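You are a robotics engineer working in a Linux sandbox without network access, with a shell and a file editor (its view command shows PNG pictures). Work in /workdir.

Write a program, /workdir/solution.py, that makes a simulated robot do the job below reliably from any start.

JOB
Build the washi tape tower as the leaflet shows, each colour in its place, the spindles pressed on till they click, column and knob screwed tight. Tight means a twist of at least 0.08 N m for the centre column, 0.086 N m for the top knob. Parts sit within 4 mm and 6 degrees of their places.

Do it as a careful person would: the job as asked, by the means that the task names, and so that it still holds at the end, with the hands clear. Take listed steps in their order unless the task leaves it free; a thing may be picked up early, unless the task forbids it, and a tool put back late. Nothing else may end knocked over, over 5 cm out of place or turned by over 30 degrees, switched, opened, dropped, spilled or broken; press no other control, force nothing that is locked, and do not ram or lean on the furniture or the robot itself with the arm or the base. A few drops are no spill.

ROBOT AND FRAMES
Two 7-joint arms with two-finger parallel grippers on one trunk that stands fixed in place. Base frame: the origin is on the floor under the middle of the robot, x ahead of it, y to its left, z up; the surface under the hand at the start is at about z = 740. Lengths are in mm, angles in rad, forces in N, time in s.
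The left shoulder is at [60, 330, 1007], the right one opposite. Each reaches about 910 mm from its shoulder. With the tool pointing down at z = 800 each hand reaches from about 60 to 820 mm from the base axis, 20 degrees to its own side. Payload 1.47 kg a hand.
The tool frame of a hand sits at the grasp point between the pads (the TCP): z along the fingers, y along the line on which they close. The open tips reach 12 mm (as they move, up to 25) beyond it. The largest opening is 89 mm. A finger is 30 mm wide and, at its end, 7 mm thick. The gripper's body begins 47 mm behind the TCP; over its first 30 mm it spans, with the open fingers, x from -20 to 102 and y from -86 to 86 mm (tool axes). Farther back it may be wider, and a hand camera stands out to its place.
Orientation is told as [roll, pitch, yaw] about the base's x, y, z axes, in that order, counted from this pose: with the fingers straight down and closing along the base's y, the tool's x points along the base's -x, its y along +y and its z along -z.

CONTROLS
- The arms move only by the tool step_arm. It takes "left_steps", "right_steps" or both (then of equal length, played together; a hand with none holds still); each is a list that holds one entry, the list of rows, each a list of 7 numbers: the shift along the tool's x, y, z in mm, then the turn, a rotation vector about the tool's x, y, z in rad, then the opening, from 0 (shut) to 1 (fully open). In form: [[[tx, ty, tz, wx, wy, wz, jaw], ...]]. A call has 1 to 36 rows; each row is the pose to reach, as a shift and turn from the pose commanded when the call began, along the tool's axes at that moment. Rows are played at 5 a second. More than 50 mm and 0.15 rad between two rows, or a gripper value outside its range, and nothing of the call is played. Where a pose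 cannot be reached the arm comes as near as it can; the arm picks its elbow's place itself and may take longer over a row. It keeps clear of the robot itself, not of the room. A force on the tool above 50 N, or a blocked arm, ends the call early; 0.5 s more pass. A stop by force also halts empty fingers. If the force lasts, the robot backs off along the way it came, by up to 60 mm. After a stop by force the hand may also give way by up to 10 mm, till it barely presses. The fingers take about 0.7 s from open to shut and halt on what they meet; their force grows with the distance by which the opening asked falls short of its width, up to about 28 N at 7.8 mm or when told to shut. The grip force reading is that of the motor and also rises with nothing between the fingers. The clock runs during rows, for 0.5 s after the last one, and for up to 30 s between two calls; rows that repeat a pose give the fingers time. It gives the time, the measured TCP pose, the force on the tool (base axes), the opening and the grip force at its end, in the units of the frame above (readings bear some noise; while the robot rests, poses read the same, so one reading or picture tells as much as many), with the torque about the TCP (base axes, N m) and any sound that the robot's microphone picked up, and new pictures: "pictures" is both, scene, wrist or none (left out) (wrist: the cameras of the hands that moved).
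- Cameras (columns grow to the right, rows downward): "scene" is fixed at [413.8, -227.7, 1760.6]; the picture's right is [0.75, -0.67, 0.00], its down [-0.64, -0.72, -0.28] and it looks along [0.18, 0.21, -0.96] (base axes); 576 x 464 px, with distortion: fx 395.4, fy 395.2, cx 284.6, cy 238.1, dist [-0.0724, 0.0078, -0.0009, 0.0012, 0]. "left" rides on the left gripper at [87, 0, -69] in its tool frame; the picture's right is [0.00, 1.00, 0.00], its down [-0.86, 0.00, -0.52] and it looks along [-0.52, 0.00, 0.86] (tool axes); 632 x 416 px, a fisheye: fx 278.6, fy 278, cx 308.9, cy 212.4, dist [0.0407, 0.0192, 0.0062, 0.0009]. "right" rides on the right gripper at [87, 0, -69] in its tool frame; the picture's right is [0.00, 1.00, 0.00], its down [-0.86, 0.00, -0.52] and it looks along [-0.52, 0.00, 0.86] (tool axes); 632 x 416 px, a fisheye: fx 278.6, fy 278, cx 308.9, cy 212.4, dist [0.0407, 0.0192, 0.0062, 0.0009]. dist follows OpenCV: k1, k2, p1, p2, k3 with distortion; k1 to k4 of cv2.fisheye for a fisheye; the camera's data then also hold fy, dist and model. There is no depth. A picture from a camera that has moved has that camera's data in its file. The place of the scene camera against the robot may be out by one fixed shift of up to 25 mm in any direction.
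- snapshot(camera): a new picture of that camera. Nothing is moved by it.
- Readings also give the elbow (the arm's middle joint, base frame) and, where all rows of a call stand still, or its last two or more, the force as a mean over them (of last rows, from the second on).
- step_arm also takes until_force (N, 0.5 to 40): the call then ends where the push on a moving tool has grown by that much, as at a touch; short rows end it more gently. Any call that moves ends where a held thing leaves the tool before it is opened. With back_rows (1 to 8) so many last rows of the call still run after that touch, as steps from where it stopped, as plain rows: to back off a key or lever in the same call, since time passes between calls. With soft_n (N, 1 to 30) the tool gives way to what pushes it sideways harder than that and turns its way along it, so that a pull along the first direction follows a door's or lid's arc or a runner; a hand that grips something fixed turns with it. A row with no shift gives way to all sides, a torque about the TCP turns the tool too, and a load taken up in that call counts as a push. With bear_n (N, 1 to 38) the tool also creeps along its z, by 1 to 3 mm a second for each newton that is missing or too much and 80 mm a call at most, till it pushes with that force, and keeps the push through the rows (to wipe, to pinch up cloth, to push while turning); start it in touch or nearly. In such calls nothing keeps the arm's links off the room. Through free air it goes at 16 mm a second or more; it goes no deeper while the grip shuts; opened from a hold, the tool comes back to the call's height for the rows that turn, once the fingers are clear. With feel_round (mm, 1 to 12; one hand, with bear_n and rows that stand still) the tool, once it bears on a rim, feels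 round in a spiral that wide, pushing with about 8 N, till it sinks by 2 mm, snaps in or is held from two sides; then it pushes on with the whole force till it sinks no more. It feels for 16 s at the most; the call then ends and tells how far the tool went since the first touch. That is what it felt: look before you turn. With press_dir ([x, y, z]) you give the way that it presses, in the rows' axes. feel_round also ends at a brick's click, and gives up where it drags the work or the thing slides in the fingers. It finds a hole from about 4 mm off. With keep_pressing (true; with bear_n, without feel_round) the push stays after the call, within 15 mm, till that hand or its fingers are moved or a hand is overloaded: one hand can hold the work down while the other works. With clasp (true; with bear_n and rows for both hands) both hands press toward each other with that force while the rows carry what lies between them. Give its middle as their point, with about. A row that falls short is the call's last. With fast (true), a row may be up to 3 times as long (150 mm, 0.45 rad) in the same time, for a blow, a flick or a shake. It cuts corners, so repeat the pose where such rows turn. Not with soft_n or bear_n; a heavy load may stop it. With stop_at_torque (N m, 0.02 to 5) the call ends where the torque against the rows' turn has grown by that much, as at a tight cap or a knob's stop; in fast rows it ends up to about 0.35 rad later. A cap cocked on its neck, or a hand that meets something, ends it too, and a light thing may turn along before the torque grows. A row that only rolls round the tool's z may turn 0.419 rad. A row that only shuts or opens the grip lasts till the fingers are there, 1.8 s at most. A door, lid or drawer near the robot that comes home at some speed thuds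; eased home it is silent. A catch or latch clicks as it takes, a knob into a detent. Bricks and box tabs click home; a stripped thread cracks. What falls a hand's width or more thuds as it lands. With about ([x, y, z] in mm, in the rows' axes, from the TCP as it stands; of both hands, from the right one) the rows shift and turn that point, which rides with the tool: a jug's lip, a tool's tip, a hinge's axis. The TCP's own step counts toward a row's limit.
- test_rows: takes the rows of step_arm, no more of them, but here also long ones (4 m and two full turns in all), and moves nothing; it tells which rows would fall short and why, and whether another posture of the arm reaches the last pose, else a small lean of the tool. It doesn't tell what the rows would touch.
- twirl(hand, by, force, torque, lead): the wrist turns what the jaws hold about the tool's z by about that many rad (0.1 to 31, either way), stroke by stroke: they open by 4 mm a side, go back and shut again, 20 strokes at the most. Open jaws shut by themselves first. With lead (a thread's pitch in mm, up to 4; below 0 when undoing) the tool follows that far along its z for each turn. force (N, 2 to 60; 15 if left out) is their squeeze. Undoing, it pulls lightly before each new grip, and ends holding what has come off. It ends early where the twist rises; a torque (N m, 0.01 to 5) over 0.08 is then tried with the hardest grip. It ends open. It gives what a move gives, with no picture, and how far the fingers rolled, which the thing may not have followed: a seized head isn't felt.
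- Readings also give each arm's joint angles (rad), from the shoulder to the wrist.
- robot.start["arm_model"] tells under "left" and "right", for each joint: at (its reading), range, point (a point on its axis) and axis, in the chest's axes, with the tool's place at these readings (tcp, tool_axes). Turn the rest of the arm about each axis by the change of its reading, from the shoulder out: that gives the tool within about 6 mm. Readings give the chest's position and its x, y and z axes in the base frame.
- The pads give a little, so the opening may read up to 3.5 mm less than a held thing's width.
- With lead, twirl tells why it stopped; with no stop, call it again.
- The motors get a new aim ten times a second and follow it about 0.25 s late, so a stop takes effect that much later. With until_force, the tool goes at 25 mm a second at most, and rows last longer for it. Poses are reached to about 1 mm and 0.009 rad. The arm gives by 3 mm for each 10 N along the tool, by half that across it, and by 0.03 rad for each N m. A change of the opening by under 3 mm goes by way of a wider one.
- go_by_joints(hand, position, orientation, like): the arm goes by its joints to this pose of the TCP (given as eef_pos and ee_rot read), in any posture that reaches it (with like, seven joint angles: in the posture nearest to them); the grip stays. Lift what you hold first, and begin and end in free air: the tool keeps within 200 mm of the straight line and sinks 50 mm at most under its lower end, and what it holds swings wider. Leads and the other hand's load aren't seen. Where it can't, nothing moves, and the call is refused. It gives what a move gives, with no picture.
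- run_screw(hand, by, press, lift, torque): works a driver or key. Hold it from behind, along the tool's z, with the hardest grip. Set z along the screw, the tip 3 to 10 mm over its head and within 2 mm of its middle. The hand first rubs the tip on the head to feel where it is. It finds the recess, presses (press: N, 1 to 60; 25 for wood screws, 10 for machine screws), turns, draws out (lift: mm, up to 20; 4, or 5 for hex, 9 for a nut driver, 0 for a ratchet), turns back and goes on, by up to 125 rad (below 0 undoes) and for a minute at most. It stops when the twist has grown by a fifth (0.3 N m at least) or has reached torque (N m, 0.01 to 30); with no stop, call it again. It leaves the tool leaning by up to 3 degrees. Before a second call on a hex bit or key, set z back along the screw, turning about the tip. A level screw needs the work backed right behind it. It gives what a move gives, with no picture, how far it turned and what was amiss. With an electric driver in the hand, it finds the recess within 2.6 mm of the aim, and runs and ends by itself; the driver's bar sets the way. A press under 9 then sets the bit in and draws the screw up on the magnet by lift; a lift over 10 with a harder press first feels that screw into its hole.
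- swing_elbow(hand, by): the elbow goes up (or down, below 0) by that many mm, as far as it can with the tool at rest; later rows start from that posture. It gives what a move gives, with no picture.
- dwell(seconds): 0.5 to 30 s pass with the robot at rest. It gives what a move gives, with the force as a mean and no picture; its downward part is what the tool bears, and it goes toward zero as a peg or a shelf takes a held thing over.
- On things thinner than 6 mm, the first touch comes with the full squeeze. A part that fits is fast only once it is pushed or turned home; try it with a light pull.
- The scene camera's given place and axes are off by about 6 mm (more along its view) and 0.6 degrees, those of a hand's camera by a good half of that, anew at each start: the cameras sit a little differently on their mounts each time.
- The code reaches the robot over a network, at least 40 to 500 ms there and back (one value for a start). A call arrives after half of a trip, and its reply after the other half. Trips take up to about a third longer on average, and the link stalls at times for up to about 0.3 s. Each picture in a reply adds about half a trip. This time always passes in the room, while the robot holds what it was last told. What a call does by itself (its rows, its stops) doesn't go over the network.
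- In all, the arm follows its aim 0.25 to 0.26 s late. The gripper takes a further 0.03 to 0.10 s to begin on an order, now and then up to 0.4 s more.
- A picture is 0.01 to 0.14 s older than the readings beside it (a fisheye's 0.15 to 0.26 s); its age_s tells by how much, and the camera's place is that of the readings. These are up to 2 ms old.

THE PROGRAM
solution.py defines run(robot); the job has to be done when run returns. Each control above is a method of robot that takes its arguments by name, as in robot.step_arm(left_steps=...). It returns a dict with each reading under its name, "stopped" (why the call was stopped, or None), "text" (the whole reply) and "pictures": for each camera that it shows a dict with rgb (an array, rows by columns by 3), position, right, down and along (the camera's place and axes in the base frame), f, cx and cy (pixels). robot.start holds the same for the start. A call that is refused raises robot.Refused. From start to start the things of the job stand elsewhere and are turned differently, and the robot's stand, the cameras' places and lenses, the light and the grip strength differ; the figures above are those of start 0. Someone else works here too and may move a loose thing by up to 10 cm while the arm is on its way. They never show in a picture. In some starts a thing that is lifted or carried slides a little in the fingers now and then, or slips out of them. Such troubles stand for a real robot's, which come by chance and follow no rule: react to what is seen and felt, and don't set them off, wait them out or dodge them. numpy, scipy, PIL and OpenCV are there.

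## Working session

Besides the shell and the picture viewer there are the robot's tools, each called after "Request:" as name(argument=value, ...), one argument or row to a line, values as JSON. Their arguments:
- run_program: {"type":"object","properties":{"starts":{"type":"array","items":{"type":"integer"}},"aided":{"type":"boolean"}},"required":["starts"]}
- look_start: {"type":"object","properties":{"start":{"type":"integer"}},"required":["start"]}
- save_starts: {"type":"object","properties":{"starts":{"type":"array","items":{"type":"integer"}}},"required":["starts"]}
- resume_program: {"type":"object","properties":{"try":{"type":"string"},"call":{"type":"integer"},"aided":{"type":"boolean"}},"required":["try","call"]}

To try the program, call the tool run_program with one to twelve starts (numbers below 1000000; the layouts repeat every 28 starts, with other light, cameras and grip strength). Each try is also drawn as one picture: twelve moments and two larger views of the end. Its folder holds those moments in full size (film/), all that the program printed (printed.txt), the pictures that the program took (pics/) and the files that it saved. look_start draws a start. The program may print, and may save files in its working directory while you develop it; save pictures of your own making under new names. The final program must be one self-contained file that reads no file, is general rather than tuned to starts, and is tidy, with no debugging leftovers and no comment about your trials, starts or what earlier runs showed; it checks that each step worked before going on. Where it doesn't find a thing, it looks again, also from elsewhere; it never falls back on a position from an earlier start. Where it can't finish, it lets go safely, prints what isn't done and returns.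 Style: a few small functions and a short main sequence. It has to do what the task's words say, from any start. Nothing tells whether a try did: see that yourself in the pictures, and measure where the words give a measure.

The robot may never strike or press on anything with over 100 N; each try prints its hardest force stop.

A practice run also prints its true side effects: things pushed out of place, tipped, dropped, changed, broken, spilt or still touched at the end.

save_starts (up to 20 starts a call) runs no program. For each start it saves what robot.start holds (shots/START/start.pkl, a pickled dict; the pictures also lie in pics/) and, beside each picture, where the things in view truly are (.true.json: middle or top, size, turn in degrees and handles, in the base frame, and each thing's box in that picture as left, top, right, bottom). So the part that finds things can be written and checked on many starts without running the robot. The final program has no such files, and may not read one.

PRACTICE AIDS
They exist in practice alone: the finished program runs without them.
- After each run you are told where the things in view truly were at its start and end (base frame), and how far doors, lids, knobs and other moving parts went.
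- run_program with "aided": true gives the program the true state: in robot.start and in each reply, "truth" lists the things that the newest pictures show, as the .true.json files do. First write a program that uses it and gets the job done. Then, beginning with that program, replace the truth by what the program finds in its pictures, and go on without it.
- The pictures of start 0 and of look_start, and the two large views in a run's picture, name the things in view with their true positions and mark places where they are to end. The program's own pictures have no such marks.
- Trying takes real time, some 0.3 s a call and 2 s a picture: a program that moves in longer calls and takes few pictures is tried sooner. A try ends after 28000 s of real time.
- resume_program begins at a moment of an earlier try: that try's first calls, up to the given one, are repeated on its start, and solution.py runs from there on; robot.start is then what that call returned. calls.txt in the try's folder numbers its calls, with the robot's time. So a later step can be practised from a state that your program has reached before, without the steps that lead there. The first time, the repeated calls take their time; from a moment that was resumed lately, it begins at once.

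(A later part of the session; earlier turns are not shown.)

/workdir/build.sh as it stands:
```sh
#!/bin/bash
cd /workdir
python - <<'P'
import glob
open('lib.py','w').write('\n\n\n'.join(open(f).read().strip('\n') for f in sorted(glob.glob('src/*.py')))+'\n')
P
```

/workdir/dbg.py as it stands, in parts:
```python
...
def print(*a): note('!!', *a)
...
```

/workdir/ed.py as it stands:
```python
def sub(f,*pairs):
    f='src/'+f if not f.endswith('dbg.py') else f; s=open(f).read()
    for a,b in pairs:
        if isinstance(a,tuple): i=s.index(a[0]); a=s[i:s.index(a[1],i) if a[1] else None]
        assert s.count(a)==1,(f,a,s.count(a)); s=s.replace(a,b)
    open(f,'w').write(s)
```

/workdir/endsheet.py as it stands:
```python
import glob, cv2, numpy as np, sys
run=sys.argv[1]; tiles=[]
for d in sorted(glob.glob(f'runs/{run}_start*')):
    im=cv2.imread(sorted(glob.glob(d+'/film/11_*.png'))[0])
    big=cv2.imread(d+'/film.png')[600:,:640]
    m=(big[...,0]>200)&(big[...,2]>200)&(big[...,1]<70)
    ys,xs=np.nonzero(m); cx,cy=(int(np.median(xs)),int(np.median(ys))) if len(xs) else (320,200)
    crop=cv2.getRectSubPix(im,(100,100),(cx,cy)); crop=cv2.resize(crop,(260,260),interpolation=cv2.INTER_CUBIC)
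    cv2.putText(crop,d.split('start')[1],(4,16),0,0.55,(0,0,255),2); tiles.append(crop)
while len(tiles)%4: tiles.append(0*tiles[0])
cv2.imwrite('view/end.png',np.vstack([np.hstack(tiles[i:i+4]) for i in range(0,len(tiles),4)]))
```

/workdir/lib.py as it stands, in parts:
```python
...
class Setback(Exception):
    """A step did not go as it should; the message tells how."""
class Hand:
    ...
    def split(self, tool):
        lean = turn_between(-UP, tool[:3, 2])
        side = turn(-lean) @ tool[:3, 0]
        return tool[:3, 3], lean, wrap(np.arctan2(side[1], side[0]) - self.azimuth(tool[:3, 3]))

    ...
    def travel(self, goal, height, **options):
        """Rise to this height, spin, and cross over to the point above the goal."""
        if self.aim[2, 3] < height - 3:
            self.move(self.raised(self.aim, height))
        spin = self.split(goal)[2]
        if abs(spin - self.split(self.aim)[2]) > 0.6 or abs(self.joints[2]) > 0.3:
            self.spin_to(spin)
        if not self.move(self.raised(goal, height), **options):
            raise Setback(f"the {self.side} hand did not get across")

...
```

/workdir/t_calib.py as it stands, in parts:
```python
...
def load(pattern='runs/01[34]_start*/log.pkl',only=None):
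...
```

Request:
run_program(
  starts=[2016,2019,2024,2027,2028,2029,2030,2031,2032,2033,2034,2043],
)

```text
start 2016: the program ran to its end; ended at 1000 s after 318 calls; force stops 0; side effects: none; picture: runs/027_start2016/film.png
truly, at the start (base frame, mm): tower base middle [632.0, -39.0, 767.0], turned -90.0 degrees; new washi roll middle [476.0, -11.0, 756.0], turned 125.0 degrees; new washi roll middle [602.0, 324.0, 747.0], turned -80.0 degrees; new washi roll middle [852.0, 208.0, 747.0], turned -13.0 degrees; new washi roll middle [767.0, 18.0, 756.0], turned -138.0 degrees; new washi roll middle [374.0, 214.0, 747.0], turned 173.0 degrees; new washi roll middle [723.0, 216.0, 756.0], turned -169.0 degrees; new washi roll middle [655.0, 230.0, 756.0], turned 111.0 degrees; new washi roll middle [519.0, 319.0, 747.0], turned 178.0 degrees; new washi roll middle [626.0, 158.0, 756.0], turned 138.0 degrees; three-armed crown middle [703.0, -212.0, 753.0], turned 31.0 degrees; brass collar middle [546.0, -278.0, 753.0], turned -80.0 degrees; centre column middle [476.0, -210.0, 790.0], turned -157.0 degrees; tape spindle middle [412.0, -152.0, 774.0], turned 66.0 degrees; tape spindle middle [482.0, -258.0, 782.0], turned 82.0 degrees; tape spindle middle [494.0, 81.0, 782.0], turned -2.0 degrees
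truly, at the end (base frame, mm): tower base middle [631.0, -39.0, 767.0], turned -90.0 degrees; new washi roll middle [657.0, 4.0, 780.0], turned -167.0 degrees; new washi roll middle [656.0, 4.0, 795.0], turned -163.0 degrees; new washi roll middle [657.0, 4.0, 810.0], turned -76.0 degrees; new washi roll middle [582.0, -39.0, 780.0], turned -148.0 degrees; new washi roll middle [581.0, -40.0, 795.0], turned 165.0 degrees; new washi roll middle [581.0, -40.0, 810.0], turned -178.0 degrees; new washi roll middle [656.0, -83.0, 780.0], turned 65.0 degrees; new washi roll middle [656.0, -83.0, 795.0], turned 145.0 degrees; new washi roll middle [656.0, -82.0, 810.0], turned 128.0 degrees; three-armed crown middle [637.0, -50.0, 833.0], turned 30.0 degrees; brass collar middle [631.0, -39.0, 842.0], turned -56.0 degrees; centre column middle [631.0, -39.0, 814.0], turned -144.0 degrees; tape spindle middle [581.0, -39.0, 806.0], turned 72.0 degrees; tape spindle middle [657.0, 4.0, 806.0], turned 107.0 degrees; tape spindle middle [656.0, -83.0, 806.0], turned -56.0 degrees
The tower is built.

start 2019: the program ran to its end; ended at 886 s after 336 calls; force stops 0; side effects: none; picture: runs/027_start2019/film.png
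truly, at the start (base frame, mm): tower base middle [632.0, 11.0, 767.0], turned -90.0 degrees; new washi roll middle [344.0, 115.0, 747.0], turned 160.0 degrees; new washi roll middle [594.0, 135.0, 756.0], turned -75.0 degrees; new washi roll middle [505.0, 93.0, 756.0], turned 164.0 degrees; new washi roll middle [706.0, 319.0, 753.0], turned 14.0 degrees; new washi roll middle [526.0, 210.0, 756.0], turned -96.0 degrees; new washi roll middle [609.0, 370.0, 747.0], turned -121.0 degrees; new washi roll middle [570.0, -122.0, 756.0], turned -25.0 degrees; new washi roll middle [715.0, 176.0, 756.0], turned -129.0 degrees; new washi roll middle [491.0, 300.0, 756.0], turned 61.0 degrees; three-armed crown middle [725.0, -239.0, 753.0], turned -147.0 degrees; brass collar middle [669.0, -114.0, 753.0], turned -7.0 degrees; centre column middle [601.0, -200.0, 790.0], turned -118.0 degrees; tape spindle middle [522.0, -349.0, 774.0], turned -33.0 degrees; tape spindle middle [478.0, -37.0, 782.0], turned 91.0 degrees; tape spindle middle [422.0, -90.0, 774.0], turned 62.0 degrees
truly, at the end (base frame, mm): tower base middle [631.0, 11.0, 767.0], turned -90.0 degrees; new washi roll middle [658.0, 54.0, 780.0], turned 86.0 degrees; new washi roll middle [657.0, 54.0, 795.0], turned -90.0 degrees; new washi roll middle [656.0, 54.0, 810.0], turned 109.0 degrees; new washi roll middle [583.0, 11.0, 780.0], turned -43.0 degrees; new washi roll middle [582.0, 10.0, 795.0], turned -113.0 degrees; new washi roll middle [580.0, 12.0, 810.0], turned -156.0 degrees; new washi roll middle [656.0, -33.0, 780.0], turned -80.0 degrees; new washi roll middle [657.0, -31.0, 795.0], turned -147.0 degrees; new washi roll middle [657.0, -32.0, 810.0], turned 41.0 degrees; three-armed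 crown middle [620.0, 11.0, 833.0], turned -90.0 degrees; brass collar middle [632.0, 11.0, 842.0], turned 5.0 degrees; centre column middle [631.0, 11.0, 814.0], turned -103.0 degrees; tape spindle middle [656.0, 54.0, 806.0], turned -3.0 degrees; tape spindle middle [656.0, -32.0, 806.0], turned 36.0 degrees; tape spindle middle [581.0, 11.0, 806.0], turned 58.0 degrees
The tower is built.

start 2024: the program ran to its end; ended at 1005 s after 337 calls; force stops 0; side effects: none; picture: runs/027_start2024/film.png
truly, at the start (base frame, mm): tower base middle [632.0, -139.0, 767.0], turned -90.0 degrees; new washi roll middle [579.0, 163.0, 755.0], turned 139.0 degrees; new washi roll middle [530.0, -267.0, 756.0], turned -146.0 degrees; new washi roll middle [707.0, 60.0, 756.0], turned 6.0 degrees; new washi roll middle [803.0, 246.0, 747.0], turned 135.0 degrees; new washi roll middle [400.0, 95.0, 747.0], turned -49.0 degrees; new washi roll middle [572.0, 237.0, 747.0], turned 49.0 degrees; new washi roll middle [599.0, 77.0, 756.0], turned -141.0 degrees; new washi roll middle [457.0, -19.0, 755.0], turned 139.0 degrees; new washi roll middle [694.0, 224.0, 747.0], turned 121.0 degrees; three-armed crown middle [382.0, -343.0, 744.0], turned -90.0 degrees; brass collar middle [586.0, -260.0, 753.0], turned -6.0 degrees; centre column middle [679.0, -320.0, 790.0], turned -135.0 degrees; tape spindle middle [415.0, -125.0, 774.0], turned 129.0 degrees; tape spindle middle [520.0, -335.0, 782.0], turned -170.0 degrees; tape spindle middle [440.0, -179.0, 774.0], turned -18.0 degrees
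truly, at the end (base frame, mm): tower base middle [632.0, -139.0, 767.0], turned -90.0 degrees; new washi roll middle [656.0, -97.0, 780.0], turned -30.0 degrees; new washi roll middle [657.0, -95.0, 795.0], turned -134.0 degrees; new washi roll middle [658.0, -95.0, 810.0], turned 19.0 degrees; new washi roll middle [581.0, -139.0, 780.0], turned 128.0 degrees; new washi roll middle [583.0, -138.0, 795.0], turned -88.0 degrees; new washi roll middle [582.0, -139.0, 810.0], turned 31.0 degrees; new washi roll middle [658.0, -183.0, 780.0], turned 131.0 degrees; new washi roll middle [657.0, -183.0, 795.0], turned 112.0 degrees; new washi roll middle [656.0, -182.0, 810.0], turned 83.0 degrees; three-armed crown middle [619.0, -139.0, 833.0], turned -90.0 degrees; brass collar middle [632.0, -139.0, 842.0], turned -1.0 degrees; centre column middle [632.0, -139.0, 814.0], turned -118.0 degrees; tape spindle middle [582.0, -139.0, 806.0], turned 145.0 degrees; tape spindle middle [657.0, -96.0, 806.0], turned -146.0 degrees; tape spindle middle [657.0, -182.0, 806.0], turned -27.0 degrees
The tower is built.

start 2027: the program ran to its end; ended at 920 s after 330 calls; force stops 0; side effects: none; picture: runs/027_start2027/film.png
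truly, at the start (base frame, mm): tower base middle [632.0, -89.0, 767.0], turned -90.0 degrees; new washi roll middle [662.0, 280.0, 747.0], turned -8.0 degrees; new washi roll middle [762.0, 23.0, 756.0], turned -30.0 degrees; new washi roll middle [607.0, 75.0, 756.0], turned 142.0 degrees; new washi roll middle [663.0, 149.0, 756.0], turned -73.0 degrees; new washi roll middle [416.0, 131.0, 747.0], turned 23.0 degrees; new washi roll middle [772.0, -97.0, 756.0], turned -74.0 degrees; new washi roll middle [575.0, 286.0, 747.0], turned -76.0 degrees; new washi roll middle [599.0, -225.0, 756.0], turned 71.0 degrees; new washi roll middle [370.0, -90.0, 747.0], turned 95.0 degrees; three-armed crown middle [737.0, -318.0, 753.0], turned 86.0 degrees; brass collar middle [493.0, -354.0, 753.0], turned -176.0 degrees; centre column middle [476.0, 45.0, 790.0], turned 178.0 degrees; tape spindle middle [521.0, -123.0, 782.0], turned -168.0 degrees; tape spindle middle [650.0, -365.0, 782.0], turned 84.0 degrees; tape spindle middle [402.0, -198.0, 774.0], turned 141.0 degrees
truly, at the end (base frame, mm): tower base middle [632.0, -89.0, 767.0], turned -90.0 degrees; new washi roll middle [658.0, -46.0, 780.0], turned -96.0 degrees; new washi roll middle [658.0, -45.0, 795.0], turned -118.0 degrees; new washi roll middle [658.0, -45.0, 810.0], turned 132.0 degrees; new washi roll middle [582.0, -88.0, 780.0], turned -70.0 degrees; new washi roll middle [583.0, -88.0, 795.0], turned 21.0 degrees; new washi roll middle [583.0, -90.0, 810.0], turned -73.0 degrees; new washi roll middle [658.0, -132.0, 780.0], turned 176.0 degrees; new washi roll middle [659.0, -132.0, 795.0], turned 18.0 degrees; new washi roll middle [657.0, -132.0, 810.0], turned 69.0 degrees;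 three-armed crown middle [639.0, -78.0, 833.0], turned 150.0 degrees; brass collar middle [632.0, -89.0, 842.0], turned -153.0 degrees; centre column middle [632.0, -89.0, 814.0], turned 152.0 degrees; tape spindle middle [657.0, -132.0, 806.0], turned 137.0 degrees; tape spindle middle [658.0, -46.0, 806.0], turned 110.0 degrees; tape spindle middle [582.0, -89.0, 806.0], turned 154.0 degrees
The tower is built.

start 2028: the program ran to its end; ended at 954 s after 346 calls; force stops 0; side effects: none; picture: runs/027_start2028/film.png
truly, at the start (base frame, mm): tower base middle [650.0, 98.0, 767.0], turned 92.0 degrees; new washi roll middle [666.0, 267.0, 756.0], turned -24.0 degrees; new washi roll middle [701.0, 440.0, 747.0], turned -70.0 degrees; new washi roll middle [492.0, 414.0, 747.0], turned 100.0 degrees; new washi roll middle [744.0, 363.0, 755.0], turned -159.0 degrees; new washi roll middle [371.0, 193.0, 747.0], turned -24.0 degrees; new washi roll middle [510.0, 341.0, 756.0], turned -43.0 degrees; new washi roll middle [431.0, -78.0, 747.0], turned -163.0 degrees; new washi roll middle [519.0, 149.0, 756.0], turned -61.0 degrees; new washi roll middle [411.0, 87.0, 747.0], turned -138.0 degrees; three-armed crown middle [685.0, -144.0, 753.0], turned -90.0 degrees; brass collar middle [694.0, -49.0, 753.0], turned -10.0 degrees; centre column middle [779.0, -179.0, 790.0], turned 48.0 degrees; tape spindle middle [570.0, -105.0, 782.0], turned 176.0 degrees; tape spindle middle [735.0, -231.0, 782.0], turned -162.0 degrees; tape spindle middle [499.0, 49.0, 782.0], turned 140.0 degrees
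truly, at the end (base frame, mm): tower base middle [650.0, 99.0, 767.0], turned 93.0 degrees; new washi roll middle [627.0, 55.0, 780.0], turned 24.0 degrees; new washi roll middle [626.0, 55.0, 795.0], turned -163.0 degrees; new washi roll middle [627.0, 53.0, 810.0], turned 5.0 degrees; new washi roll middle [700.0, 101.0, 780.0], turned 145.0 degrees; new washi roll middle [698.0, 101.0, 795.0], turned -21.0 degrees; new washi roll middle [700.0, 101.0, 810.0], turned -61.0 degrees; new washi roll middle [623.0, 140.0, 780.0], turned 143.0 degrees; new washi roll middle [624.0, 140.0, 795.0], turned -71.0 degrees; new washi roll middle [623.0, 141.0, 810.0], turned -126.0 degrees; three-armed crown middle [643.0, 87.0, 833.0], turned -27.0 degrees; brass collar middle [650.0, 98.0, 842.0], turned -3.0 degrees; centre column middle [650.0, 99.0, 814.0], turned 100.0 degrees; tape spindle middle [700.0, 101.0, 806.0], turned -162.0 degrees; tape spindle middle [627.0, 54.0, 806.0], turned -127.0 degrees; tape spindle middle [623.0, 141.0, 806.0], turned 149.0 degrees
The tower is built.

start 2029: the program ran to its end; ended at 920 s after 335 calls; force stops 0; side effects: none; picture: runs/027_start2029/film.png
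truly, at the start (base frame, mm): tower base middle [632.0, -89.0, 767.0], turned -90.0 degrees; new washi roll middle [628.0, 60.0, 756.0], turned 78.0 degrees; new washi roll middle [740.0, 83.0, 756.0], turned -41.0 degrees; new washi roll middle [593.0, 169.0, 756.0], turned -147.0 degrees; new washi roll middle [442.0, 149.0, 752.0], turned 149.0 degrees; new washi roll middle [418.0, -157.0, 747.0], turned -53.0 degrees; new washi roll middle [870.0, 204.0, 747.0], turned -28.0 degrees; new washi roll middle [633.0, 286.0, 747.0], turned -130.0 degrees; new washi roll middle [411.0, 52.0, 747.0], turned -177.0 degrees; new washi roll middle [369.0, -16.0, 747.0], turned -111.0 degrees; three-armed crown middle [704.0, -360.0, 753.0], turned -95.0 degrees; brass collar middle [564.0, -237.0, 753.0], turned 48.0 degrees; centre column middle [598.0, -452.0, 781.0], turned -32.0 degrees; tape spindle middle [466.0, -230.0, 782.0], turned 65.0 degrees; tape spindle middle [430.0, -329.0, 774.0], turned -144.0 degrees; tape spindle middle [394.0, -244.0, 774.0], turned -129.0 degrees
truly, at the end (base frame, mm): tower base middle [632.0, -89.0, 767.0], turned -90.0 degrees; new washi roll middle [658.0, -46.0, 780.0], turned 16.0 degrees; new washi roll middle [657.0, -44.0, 795.0], turned -14.0 degrees; new washi roll middle [658.0, -46.0, 810.0], turned -61.0 degrees; new washi roll middle [583.0, -88.0, 780.0], turned 133.0 degrees; new washi roll middle [583.0, -89.0, 795.0], turned -60.0 degrees; new washi roll middle [584.0, -89.0, 810.0], turned -28.0 degrees; new washi roll middle [657.0, -132.0, 780.0], turned -96.0 degrees; new washi roll middle [658.0, -131.0, 795.0], turned 127.0 degrees; new washi roll middle [658.0, -132.0, 810.0], turned 168.0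 degrees; three-armed crown middle [620.0, -89.0, 833.0], turned -90.0 degrees; brass collar middle [633.0, -89.0, 842.0], turned 57.0 degrees; centre column middle [632.0, -89.0, 814.0], turned -3.0 degrees; tape spindle middle [657.0, -132.0, 806.0], turned 20.0 degrees; tape spindle middle [657.0, -45.0, 806.0], turned -111.0 degrees; tape spindle middle [582.0, -89.0, 806.0], turned -111.0 degrees
The tower is built.

start 2030: the program ran to its end; ended at 949 s after 344 calls; force stops 0; side effects: none; picture: runs/027_start2030/film.png
truly, at the start (base frame, mm): tower base middle [632.0, -39.0, 767.0], turned -90.0 degrees; new washi roll middle [831.0, 280.0, 747.0], turned -3.0 degrees; new washi roll middle [760.0, 78.0, 756.0], turned 138.0 degrees; new washi roll middle [525.0, 327.0, 747.0], turned -14.0 degrees; new washi roll middle [705.0, 342.0, 747.0], turned -75.0 degrees; new washi roll middle [431.0, -55.0, 747.0], turned -103.0 degrees; new washi roll middle [677.0, 121.0, 756.0], turned 89.0 degrees; new washi roll middle [558.0, 96.0, 756.0], turned 67.0 degrees; new washi roll middle [415.0, -199.0, 747.0], turned -23.0 degrees; new washi roll middle [599.0, 275.0, 752.0], turned 120.0 degrees; three-armed crown middle [685.0, -244.0, 753.0], turned -90.0 degrees; brass collar middle [358.0, 167.0, 744.0], turned 66.0 degrees; centre column middle [413.0, 123.0, 781.0], turned -8.0 degrees; tape spindle middle [585.0, -271.0, 782.0], turned 134.0 degrees; tape spindle middle [515.0, -325.0, 782.0], turned -155.0 degrees; tape spindle middle [541.0, -409.0, 774.0], turned -98.0 degrees
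truly, at the end (base frame, mm): tower base middle [632.0, -39.0, 767.0], turned -90.0 degrees; new washi roll middle [657.0, 4.0, 780.0], turned -98.0 degrees; new washi roll middle [657.0, 4.0, 795.0], turned 174.0 degrees; new washi roll middle [657.0, 4.0, 810.0], turned 18.0 degrees; new washi roll middle [582.0, -38.0, 780.0], turned -106.0 degrees; new washi roll middle [583.0, -38.0, 795.0], turned -109.0 degrees; new washi roll middle [583.0, -40.0, 810.0], turned 79.0 degrees; new washi roll middle [657.0, -83.0, 780.0], turned -5.0 degrees; new washi roll middle [657.0, -82.0, 795.0], turned -60.0 degrees; new washi roll middle [658.0, -82.0, 810.0], turned 31.0 degrees; three-armed crown middle [620.0, -39.0, 833.0], turned -90.0 degrees; brass collar middle [632.0, -39.0, 842.0], turned 72.0 degrees; centre column middle [632.0, -39.0, 814.0], turned -17.0 degrees; tape spindle middle [657.0, -82.0, 806.0], turned 116.0 degrees; tape spindle middle [582.0, -39.0, 806.0], turned -126.0 degrees; tape spindle middle [657.0, 5.0, 806.0], turned -53.0 degrees
The tower is built.

start 2031: the program ran to its end; ended at 981 s after 370 calls; force stops 0; side effects: none; picture: runs/027_start2031/film.png
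truly, at the start (base frame, mm): tower base middle [611.0, -19.0, 767.0], turned -95.0 degrees; new washi roll middle [380.0, 79.0, 747.0], turned 60.0 degrees; new washi roll middle [610.0, -170.0, 756.0], turned 109.0 degrees; new washi roll middle [654.0, 316.0, 747.0], turned -170.0 degrees; new washi roll middle [695.0, 213.0, 756.0], turned 165.0 degrees; new washi roll middle [530.0, 262.0, 755.0], turned -23.0 degrees; new washi roll middle [885.0, 217.0, 747.0], turned 39.0 degrees; new washi roll middle [451.0, -155.0, 754.0], turned 0.0 degrees; new washi roll middle [478.0, -55.0, 756.0], turned -29.0 degrees; new washi roll middle [445.0, 193.0, 752.0], turned 29.0 degrees; three-armed crown middle [720.0, -271.0, 753.0], turned -113.0 degrees; brass collar middle [637.0, 125.0, 753.0], turned 21.0 degrees; centre column middle [413.0, -32.0, 781.0], turned -119.0 degrees; tape spindle middle [547.0, -198.0, 782.0], turned -6.0 degrees; tape spindle middle [410.0, -234.0, 774.0], turned 104.0 degrees; tape spindle middle [357.0, -51.0, 774.0], turned -164.0 degrees
truly, at the end (base frame, mm): tower base middle [611.0, -19.0, 767.0], turned -95.0 degrees; new washi roll middle [638.0, 22.0, 780.0], turned 131.0 degrees; new washi roll middle [639.0, 23.0, 795.0], turned 119.0 degrees; new washi roll middle [641.0, 21.0, 810.0], turned -153.0 degrees; new washi roll middle [563.0, -15.0, 780.0], turned 153.0 degrees; new washi roll middle [563.0, -15.0, 795.0], turned 34.0 degrees; new washi roll middle [560.0, -16.0, 810.0], turned 64.0 degrees; new washi roll middle [631.0, -64.0, 780.0], turned -3.0 degrees; new washi roll middle [633.0, -64.0, 795.0], turned -43.0 degrees; new washi roll middle [632.0, -63.0, 810.0], turned 117.0 degrees; three-armed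 crown middle [599.0, -18.0, 833.0], turned -95.0 degrees; brass collar middle [610.0, -18.0, 842.0], turned 84.0 degrees; centre column middle [611.0, -19.0, 814.0], turned -98.0 degrees; tape spindle middle [632.0, -64.0, 806.0], turned -51.0 degrees; tape spindle middle [640.0, 22.0, 806.0], turned 124.0 degrees; tape spindle middle [561.0, -14.0, 806.0], turned -177.0 degrees
Trying again: the left hand did not get across.
The tower is built.

start 2032: the program ran to its end; ended at 1067 s after 360 calls; force stops 0; side effects: none; picture: runs/027_start2032/film.png
truly, at the start (base frame, mm): tower base middle [632.0, -39.0, 767.0], turned -90.0 degrees; new washi roll middle [692.0, 154.0, 756.0], turned -101.0 degrees; new washi roll middle [760.0, -22.0, 756.0], turned -152.0 degrees; new washi roll middle [612.0, 226.0, 756.0], turned -19.0 degrees; new washi roll middle [729.0, 337.0, 747.0], turned -57.0 degrees; new washi roll middle [602.0, 329.0, 747.0], turned 45.0 degrees; new washi roll middle [468.0, 303.0, 747.0], turned 74.0 degrees; new washi roll middle [494.0, 87.0, 756.0], turned -142.0 degrees; new washi roll middle [505.0, -86.0, 756.0], turned 61.0 degrees; new washi roll middle [444.0, 208.0, 752.0], turned 156.0 degrees; three-armed crown middle [640.0, -330.0, 753.0], turned -85.0 degrees; brass collar middle [363.0, 79.0, 744.0], turned -92.0 degrees; centre column middle [723.0, -312.0, 790.0], turned -118.0 degrees; tape spindle middle [501.0, -285.0, 782.0], turned -113.0 degrees; tape spindle middle [438.0, -51.0, 774.0], turned -81.0 degrees; tape spindle middle [525.0, -232.0, 782.0], turned 103.0 degrees
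truly, at the end (base frame, mm): tower base middle [632.0, -39.0, 767.0], turned -90.0 degrees; new washi roll middle [657.0, 5.0, 780.0], turned -31.0 degrees; new washi roll middle [657.0, 4.0, 795.0], turned 132.0 degrees; new washi roll middle [656.0, 3.0, 810.0], turned -97.0 degrees; new washi roll middle [581.0, -39.0, 780.0], turned -87.0 degrees; new washi roll middle [582.0, -39.0, 795.0], turned 14.0 degrees; new washi roll middle [582.0, -39.0, 810.0], turned 42.0 degrees; new washi roll middle [657.0, -82.0, 780.0], turned 107.0 degrees; new washi roll middle [656.0, -82.0, 795.0], turned 102.0 degrees; new washi roll middle [657.0, -81.0, 810.0], turned -111.0 degrees; three-armed crown middle [620.0, -39.0, 833.0], turned -90.0 degrees; brass collar middle [632.0, -39.0, 842.0], turned -120.0 degrees; centre column middle [632.0, -39.0, 814.0], turned -92.0 degrees; tape spindle middle [657.0, 4.0, 806.0], turned -86.0 degrees; tape spindle middle [657.0, -82.0, 806.0], turned -125.0 degrees; tape spindle middle [582.0, -39.0, 806.0], turned 98.0 degrees
Trying again: the pink roll is not to be seen on its seat.
Trying again: the crown is not where it was.
The tower is built.

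start 2033: the program ran to its end; ended at 1058 s after 385 calls; force stops 0; side effects: none; picture: runs/027_start2033/film.png
truly, at the start (base frame, mm): tower base middle [603.0, 70.0, 767.0], turned 90.0 degrees; new washi roll middle [836.0, 353.0, 747.0], turned -109.0 degrees; new washi roll middle [776.0, -159.0, 756.0], turned -94.0 degrees; new washi roll middle [422.0, 41.0, 747.0], turned -16.0 degrees; new washi roll middle [655.0, 302.0, 756.0], turned 132.0 degrees; new washi roll middle [370.0, -103.0, 747.0], turned 3.0 degrees; new washi roll middle [741.0, 250.0, 756.0], turned -74.0 degrees; new washi roll middle [454.0, 162.0, 754.0], turned -157.0 degrees; new washi roll middle [598.0, 202.0, 756.0], turned 131.0 degrees; new washi roll middle [486.0, 266.0, 756.0], turned -120.0 degrees; three-armed crown middle [684.0, -194.0, 753.0], turned -90.0 degrees; brass collar middle [737.0, 179.0, 753.0], turned 174.0 degrees; centre column middle [609.0, -337.0, 781.0], turned 3.0 degrees; tape spindle middle [502.0, -256.0, 782.0], turned 94.0 degrees; tape spindle middle [583.0, -61.0, 782.0], turned 90.0 degrees; tape spindle middle [545.0, -169.0, 782.0], turned -62.0 degrees
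truly, at the end (base frame, mm): tower base middle [603.0, 70.0, 767.0], turned 90.0 degrees; new washi roll middle [578.0, 27.0, 780.0], turned -63.0 degrees; new washi roll middle [578.0, 27.0, 795.0], turned -64.0 degrees; new washi roll middle [579.0, 27.0, 810.0], turned 38.0 degrees; new washi roll middle [653.0, 70.0, 780.0], turned 128.0 degrees; new washi roll middle [654.0, 71.0, 795.0], turned 28.0 degrees; new washi roll middle [653.0, 70.0, 810.0], turned -89.0 degrees; new washi roll middle [578.0, 113.0, 780.0], turned -140.0 degrees; new washi roll middle [577.0, 114.0, 795.0], turned 119.0 degrees; new washi roll middle [577.0, 113.0, 810.0], turned -139.0 degrees; three-armed crown middle [596.0, 59.0, 833.0], turned -29.0 degrees; brass collar middle [602.0, 70.0, 842.0], turned 159.0 degrees; centre column middle [603.0, 70.0, 814.0], turned 45.0 degrees; tape spindle middle [578.0, 27.0, 806.0], turned 126.0 degrees; tape spindle middle [577.0, 114.0, 806.0], turned 141.0 degrees; tape spindle middle [653.0, 71.0, 806.0], turned -54.0 degrees
Trying again: the purple roll is not in the fingers as it should be.
Trying again: the purple roll is not in the fingers as it should be.
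Trying again: the purple roll is not where it was.
Trying again: the right hand did not get across.
The tower is built.

start 2034: the program ran to its end; ended at 934 s after 325 calls; force stops 0; side effects: none; picture: runs/027_start2034/film.png
truly, at the start (base frame, mm): tower base middle [629.0, -96.0, 767.0], turned -90.0 degrees; new washi roll middle [703.0, 66.0, 756.0], turned -80.0 degrees; new washi roll middle [755.0, -17.0, 756.0], turned -18.0 degrees; new washi roll middle [556.0, 104.0, 756.0], turned -104.0 degrees; new washi roll middle [551.0, 173.0, 756.0], turned 92.0 degrees; new washi roll middle [586.0, 252.0, 747.0], turned 105.0 degrees; new washi roll middle [634.0, 153.0, 756.0], turned 152.0 degrees; new washi roll middle [729.0, 256.0, 747.0], turned -5.0 degrees; new washi roll middle [368.0, -150.0, 747.0], turned 149.0 degrees; new washi roll middle [366.0, 170.0, 747.0], turned -36.0 degrees; three-armed crown middle [680.0, -390.0, 753.0], turned 83.0 degrees; brass collar middle [595.0, 30.0, 753.0], turned -117.0 degrees; centre column middle [420.0, -7.0, 781.0], turned -67.0 degrees; tape spindle middle [553.0, -247.0, 782.0], turned 58.0 degrees; tape spindle middle [373.0, -222.0, 774.0], turned -33.0 degrees; tape spindle middle [508.0, -49.0, 782.0], turned -177.0 degrees
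truly, at the end (base frame, mm): tower base middle [629.0, -97.0, 767.0], turned -90.0 degrees; new washi roll middle [655.0, -53.0, 780.0], turned -142.0 degrees; new washi roll middle [654.0, -53.0, 795.0], turned -86.0 degrees; new washi roll middle [654.0, -53.0, 810.0], turned 3.0 degrees; new washi roll middle [580.0, -96.0, 780.0], turned 124.0 degrees; new washi roll middle [578.0, -97.0, 795.0], turned 90.0 degrees; new washi roll middle [579.0, -96.0, 810.0], turned 130.0 degrees; new washi roll middle [654.0, -140.0, 780.0], turned -135.0 degrees; new washi roll middle [654.0, -140.0, 795.0], turned 84.0 degrees; new washi roll middle [654.0, -139.0, 810.0], turned 120.0 degrees; three-armed crown middle [636.0, -86.0, 833.0], turned 150.0 degrees; brass collar middle [628.0, -96.0, 842.0], turned -120.0 degrees; centre column middle [629.0, -97.0, 814.0], turned -87.0 degrees; tape spindle middle [579.0, -97.0, 806.0], turned 9.0 degrees; tape spindle middle [654.0, -53.0, 806.0], turned -17.0 degrees; tape spindle middle [654.0, -140.0, 806.0], turned 134.0 degrees
The tower is built.

start 2043: the program ran to its end; ended at 1039 s after 392 calls; force stops 0; side effects: none; picture: runs/027_start2043/film.png
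truly, at the start (base frame, mm): tower base middle [632.0, 11.0, 767.0], turned -90.0 degrees; new washi roll middle [368.0, 77.0, 747.0], turned -137.0 degrees; new washi roll middle [877.0, 265.0, 747.0], turned 111.0 degrees; new washi roll middle [486.0, 123.0, 756.0], turned 7.0 degrees; new washi roll middle [641.0, 238.0, 756.0], turned -116.0 degrees; new washi roll middle [570.0, 406.0, 747.0], turned -138.0 degrees; new washi roll middle [738.0, 362.0, 747.0], turned -55.0 degrees; new washi roll middle [415.0, -102.0, 747.0], turned -26.0 degrees; new washi roll middle [706.0, 146.0, 756.0], turned -159.0 degrees; new washi roll middle [443.0, 257.0, 752.0], turned 4.0 degrees; three-armed crown middle [727.0, -201.0, 753.0], turned -169.0 degrees; brass collar middle [477.0, 199.0, 753.0], turned -40.0 degrees; centre column middle [708.0, -298.0, 781.0], turned 141.0 degrees; tape spindle middle [570.0, -126.0, 782.0], turned 18.0 degrees; tape spindle middle [435.0, 32.0, 774.0], turned -18.0 degrees; tape spindle middle [759.0, 17.0, 782.0], turned 75.0 degrees
truly, at the end (base frame, mm): tower base middle [631.0, 11.0, 767.0], turned -90.0 degrees; new washi roll middle [657.0, 54.0, 780.0], turned -49.0 degrees; new washi roll middle [656.0, 54.0, 795.0], turned 54.0 degrees; new washi roll middle [657.0, 54.0, 810.0], turned 41.0 degrees; new washi roll middle [581.0, 10.0, 780.0], turned -143.0 degrees; new washi roll middle [582.0, 11.0, 795.0], turned 178.0 degrees; new washi roll middle [581.0, 10.0, 810.0], turned -91.0 degrees; new washi roll middle [656.0, -34.0, 780.0], turned -34.0 degrees; new washi roll middle [657.0, -33.0, 795.0], turned -178.0 degrees; new washi roll middle [655.0, -33.0, 810.0], turned 80.0 degrees; three-armed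 crown middle [638.0, 22.0, 833.0], turned 150.0 degrees; brass collar middle [632.0, 11.0, 842.0], turned -57.0 degrees; centre column middle [631.0, 11.0, 814.0], turned 167.0 degrees; tape spindle middle [581.0, 11.0, 806.0], turned 23.0 degrees; tape spindle middle [656.0, 54.0, 806.0], turned 54.0 degrees; tape spindle middle [656.0, -33.0, 806.0], turned 133.0 degrees
The tower is built.
```

```bash
cd /workdir && python endsheet.py 027
```

```text
(no output)
```

View /workdir/view/end.png

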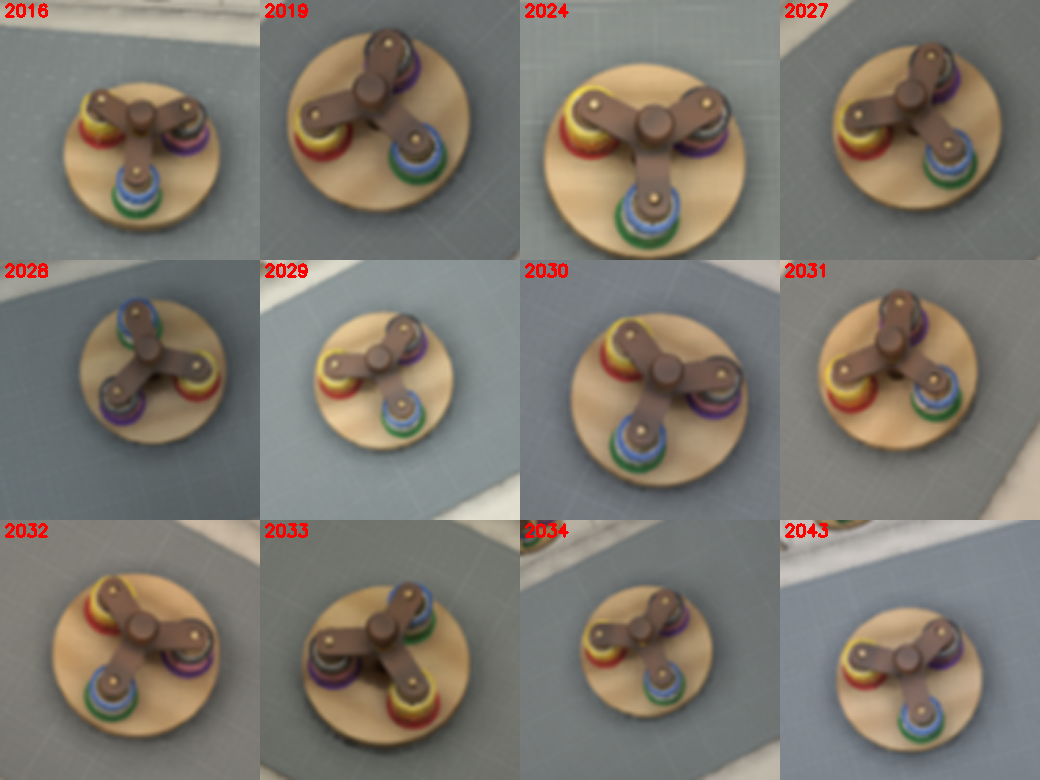

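```bash
cd /workdir && cat > picsheet.py <<'E'
import glob, cv2, numpy as np, json, sys
def sheet(items,out='view/a.png',cols=7,size=165):
    T=[]
    for d,a,b in items:
        for f in sorted(glob.glob(f'runs/{d}/pics/*.png'))[a:b]:
            im=cv2.imread(f)[30:390,130:490]; im=cv2.resize(im,(size,size),interpolation=cv2.INTER_AREA)
            cv2.putText(im,d.split('start')[1]+' '+f.split('/')[-1][:-4],(3,12),0,0.4,(0,0,255),1); T.append(im)
    while len(T)%cols: T.append(0*T[0])
    cv2.imwrite(out,np.vstack([np.hstack(T[i:i+cols]) for i in range(0,len(T),cols)]))
if __name__=='__main__':
    for d in sys.argv[1:]:
        fs=sorted(glob.glob(f'runs/{d}/pics/*.png')); print(d,len(fs))
        print(' '.join('%d:%s(%d,%d,%d)'%(i,f.split('/')[-1][:5],*json.load(open(f[:-3]+'json'))['position']) for i,f in enumerate(fs) if i>16))
E
python picsheet.py 027_start2031 027_start2033
```

```text
027_start2031 64
17:042_l(462,-102,931) 18:052_l(681,-69,954) 19:071_r(631,-184,969) 20:080_r(701,-117,995) 21:094_r(426,4,967) 22:102_r(639,21,1001) 23:110_r(491,-210,967) 24:118_r(709,80,997) 25:131_r(418,-77,965) 26:140_r(618,21,973) 27:151_r(618,15,973) 28:156_l(779,201,967) 29:164_l(648,-42,968) 30:174_l(644,-42,966) 31:175_l(453,34,968) 32:184_l(707,82,970) 33:195_l(706,79,967) 34:198_l(563,-88,967) 35:208_l(703,-115,965) 36:219_l(702,-112,965) 37:221_l(533,209,992) 38:229_l(633,-65,974) 39:240_l(637,-66,967) 40:243_r(693,-151,972) 41:252_r(720,59,966) 42:262_r(717,60,966) 43:265_l(511,185,978) 44:273_l(663,24,954) 45:282_l(665,21,949) 46:285_l(917,210,1003) 47:294_l(593,-7,1008) 48:306_l(591,-6,999) 49:310_l(743,305,964) 50:319_l(727,39,965) 51:329_l(728,38,966) 52:333_r(788,-299,966) 53:340_r(666,-22,969) 54:356_r(668,-25,964) 55:360_l(719,91,967) 56:368_l(679,-73,971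) 57:372_l(583,-95,1035) 58:374_l(672,-56,1045) 59:376_l(669,40,1034) 60:377_l(678,36,970) 61:387_l(679,38,966) 62:391_r(587,-213,968) 63:399_r(688,14,972)
027_start2033 81
17:046_r(695,-331,933) 18:053_r(663,131,956) 19:067_r(661,-26,967) 20:074_r(600,197,996) 21:086_r(608,-141,983) 22:093_r(713,107,1010) 23:105_r(587,-237,964) 24:111_r(639,87,995) 25:124_l(524,107,966) 26:131_l(612,81,1006) 27:135_l(562,33,1035) 28:138_l(643,86,1045) 29:140_l(624,182,1034) 30:142_l(620,90,1006) 31:146_l(561,33,1034) 32:149_l(644,87,1045) 33:151_l(624,181,1034) 34:153_l(585,-136,1007) 35:160_l(573,-199,966) 36:167_r(602,-168,1037) 37:170_r(595,-72,1044) 38:172_r(502,-41,1030) 39:174_r(627,-161,966) 40:181_r(652,70,966) 41:191_r(653,69,966) 42:197_l(740,287,965) 43:202_l(737,48,968) 44:211_l(736,50,967) 45:212_l(894,353,993) 46:220_l(620,68,998) 47:227_l(619,67,993) 48:231_l(639,127,965) 49:236_l(600,29,966) 50:246_l(601,29,966) 51:248_l(417,-169,965) 52:253_l(723,29,966) 53:264_l(724,31,966) 54:268_r(853,-138,980) 55:275_r(635,83,985) 56:284_r(634,81,981) 57:288_l(571,255,965) 58:295_l(654,71,966) 59:305_l(653,70,965) 60:306_l(825,230,966) 61:312_l(728,29,967) 62:320_l(726,29,966) 63:321_l(503,7,969) 64:327_l(653,73,966) 65:338_l(654,73,964) 66:342_r(755,-191,968) 67:350_r(630,122,967) 68:358_l(564,-33,1034) 69:360_l(650,13,1045) 70:362_l(639,109,1035) 71:365_r(701,-43,965) 72:370_r(631,121,967) 73:383_r(631,119,966) 74:386_l(819,155,961) 75:391_l(679,27,969) 76:399_l(677,27,966) 77:400_l(809,-45,995) 78:406_l(400,-44,999) 79:413_l(461,-60,967) 80:419_l(678,27,974)
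```

```bash
cd /workdir && python -c "
from picsheet import *
sheet([('027_start2031',55,62),('027_start2033',25,42),('027_start2033',66,74)],cols=7,size=175)"
```

```text
(no output)
```

View /workdir/view/a.png

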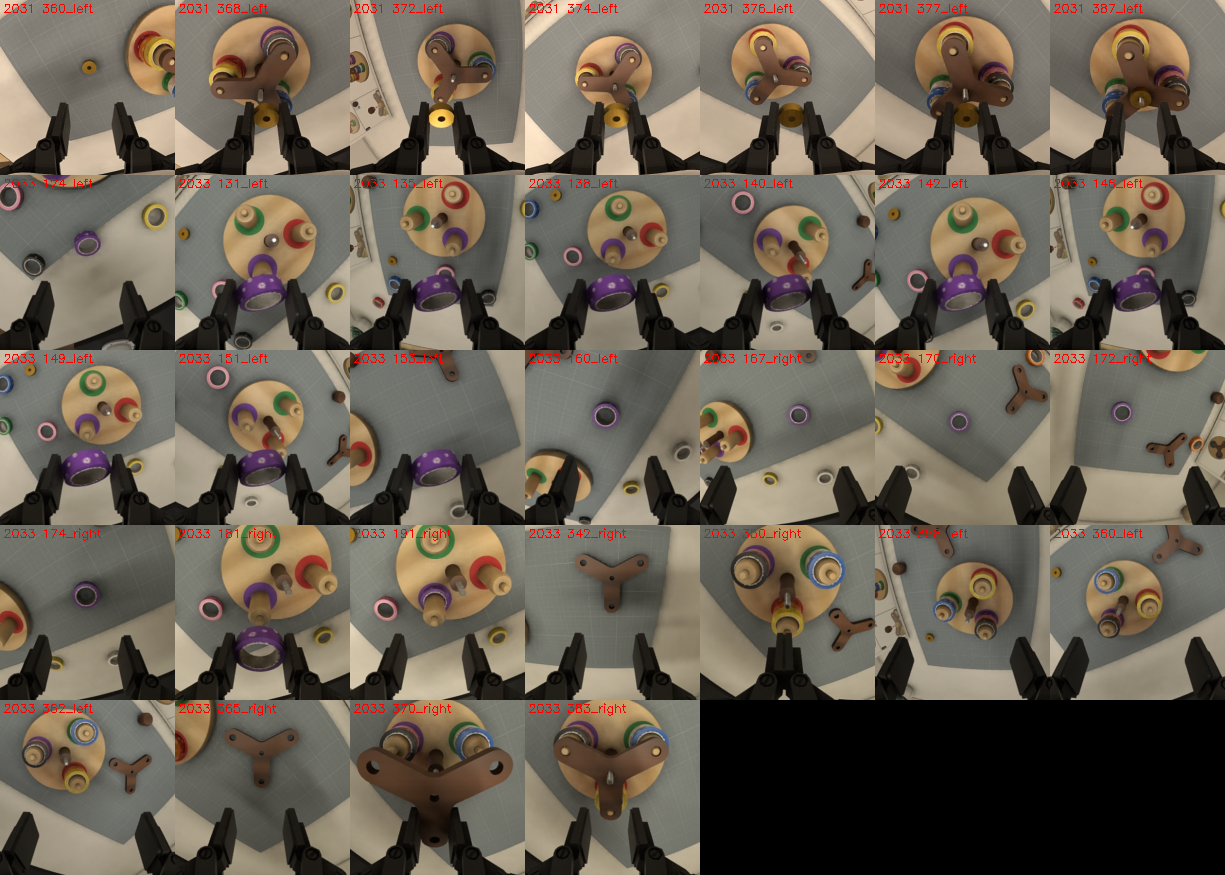

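```bash
cd /workdir && python - <<'E'
from ed import sub
sub('20_hand.py',('''            raise Setback(f"the {self.side} hand did not get across")''','''            raise Setback(f"the {self.side} hand did not get across ({self.reply['stopped'] or 'it fell short'})")'''))
E
./build.sh && cp lib.py solution.py && cp lib.py final_v3.py && diff final_v2.py final_v3.py; python -c "import solution" && awk 'length>120' solution.py | wc -l && md5sum solution.py
```

```text
335c335
<             raise Setback(f"the {self.side} hand did not get across")
---
>             raise Setback(f"the {self.side} hand did not get across ({self.reply['stopped'] or 'it fell short'})")
0
a1b7480b280a391f7577183b688d3fa9  solution.py
```

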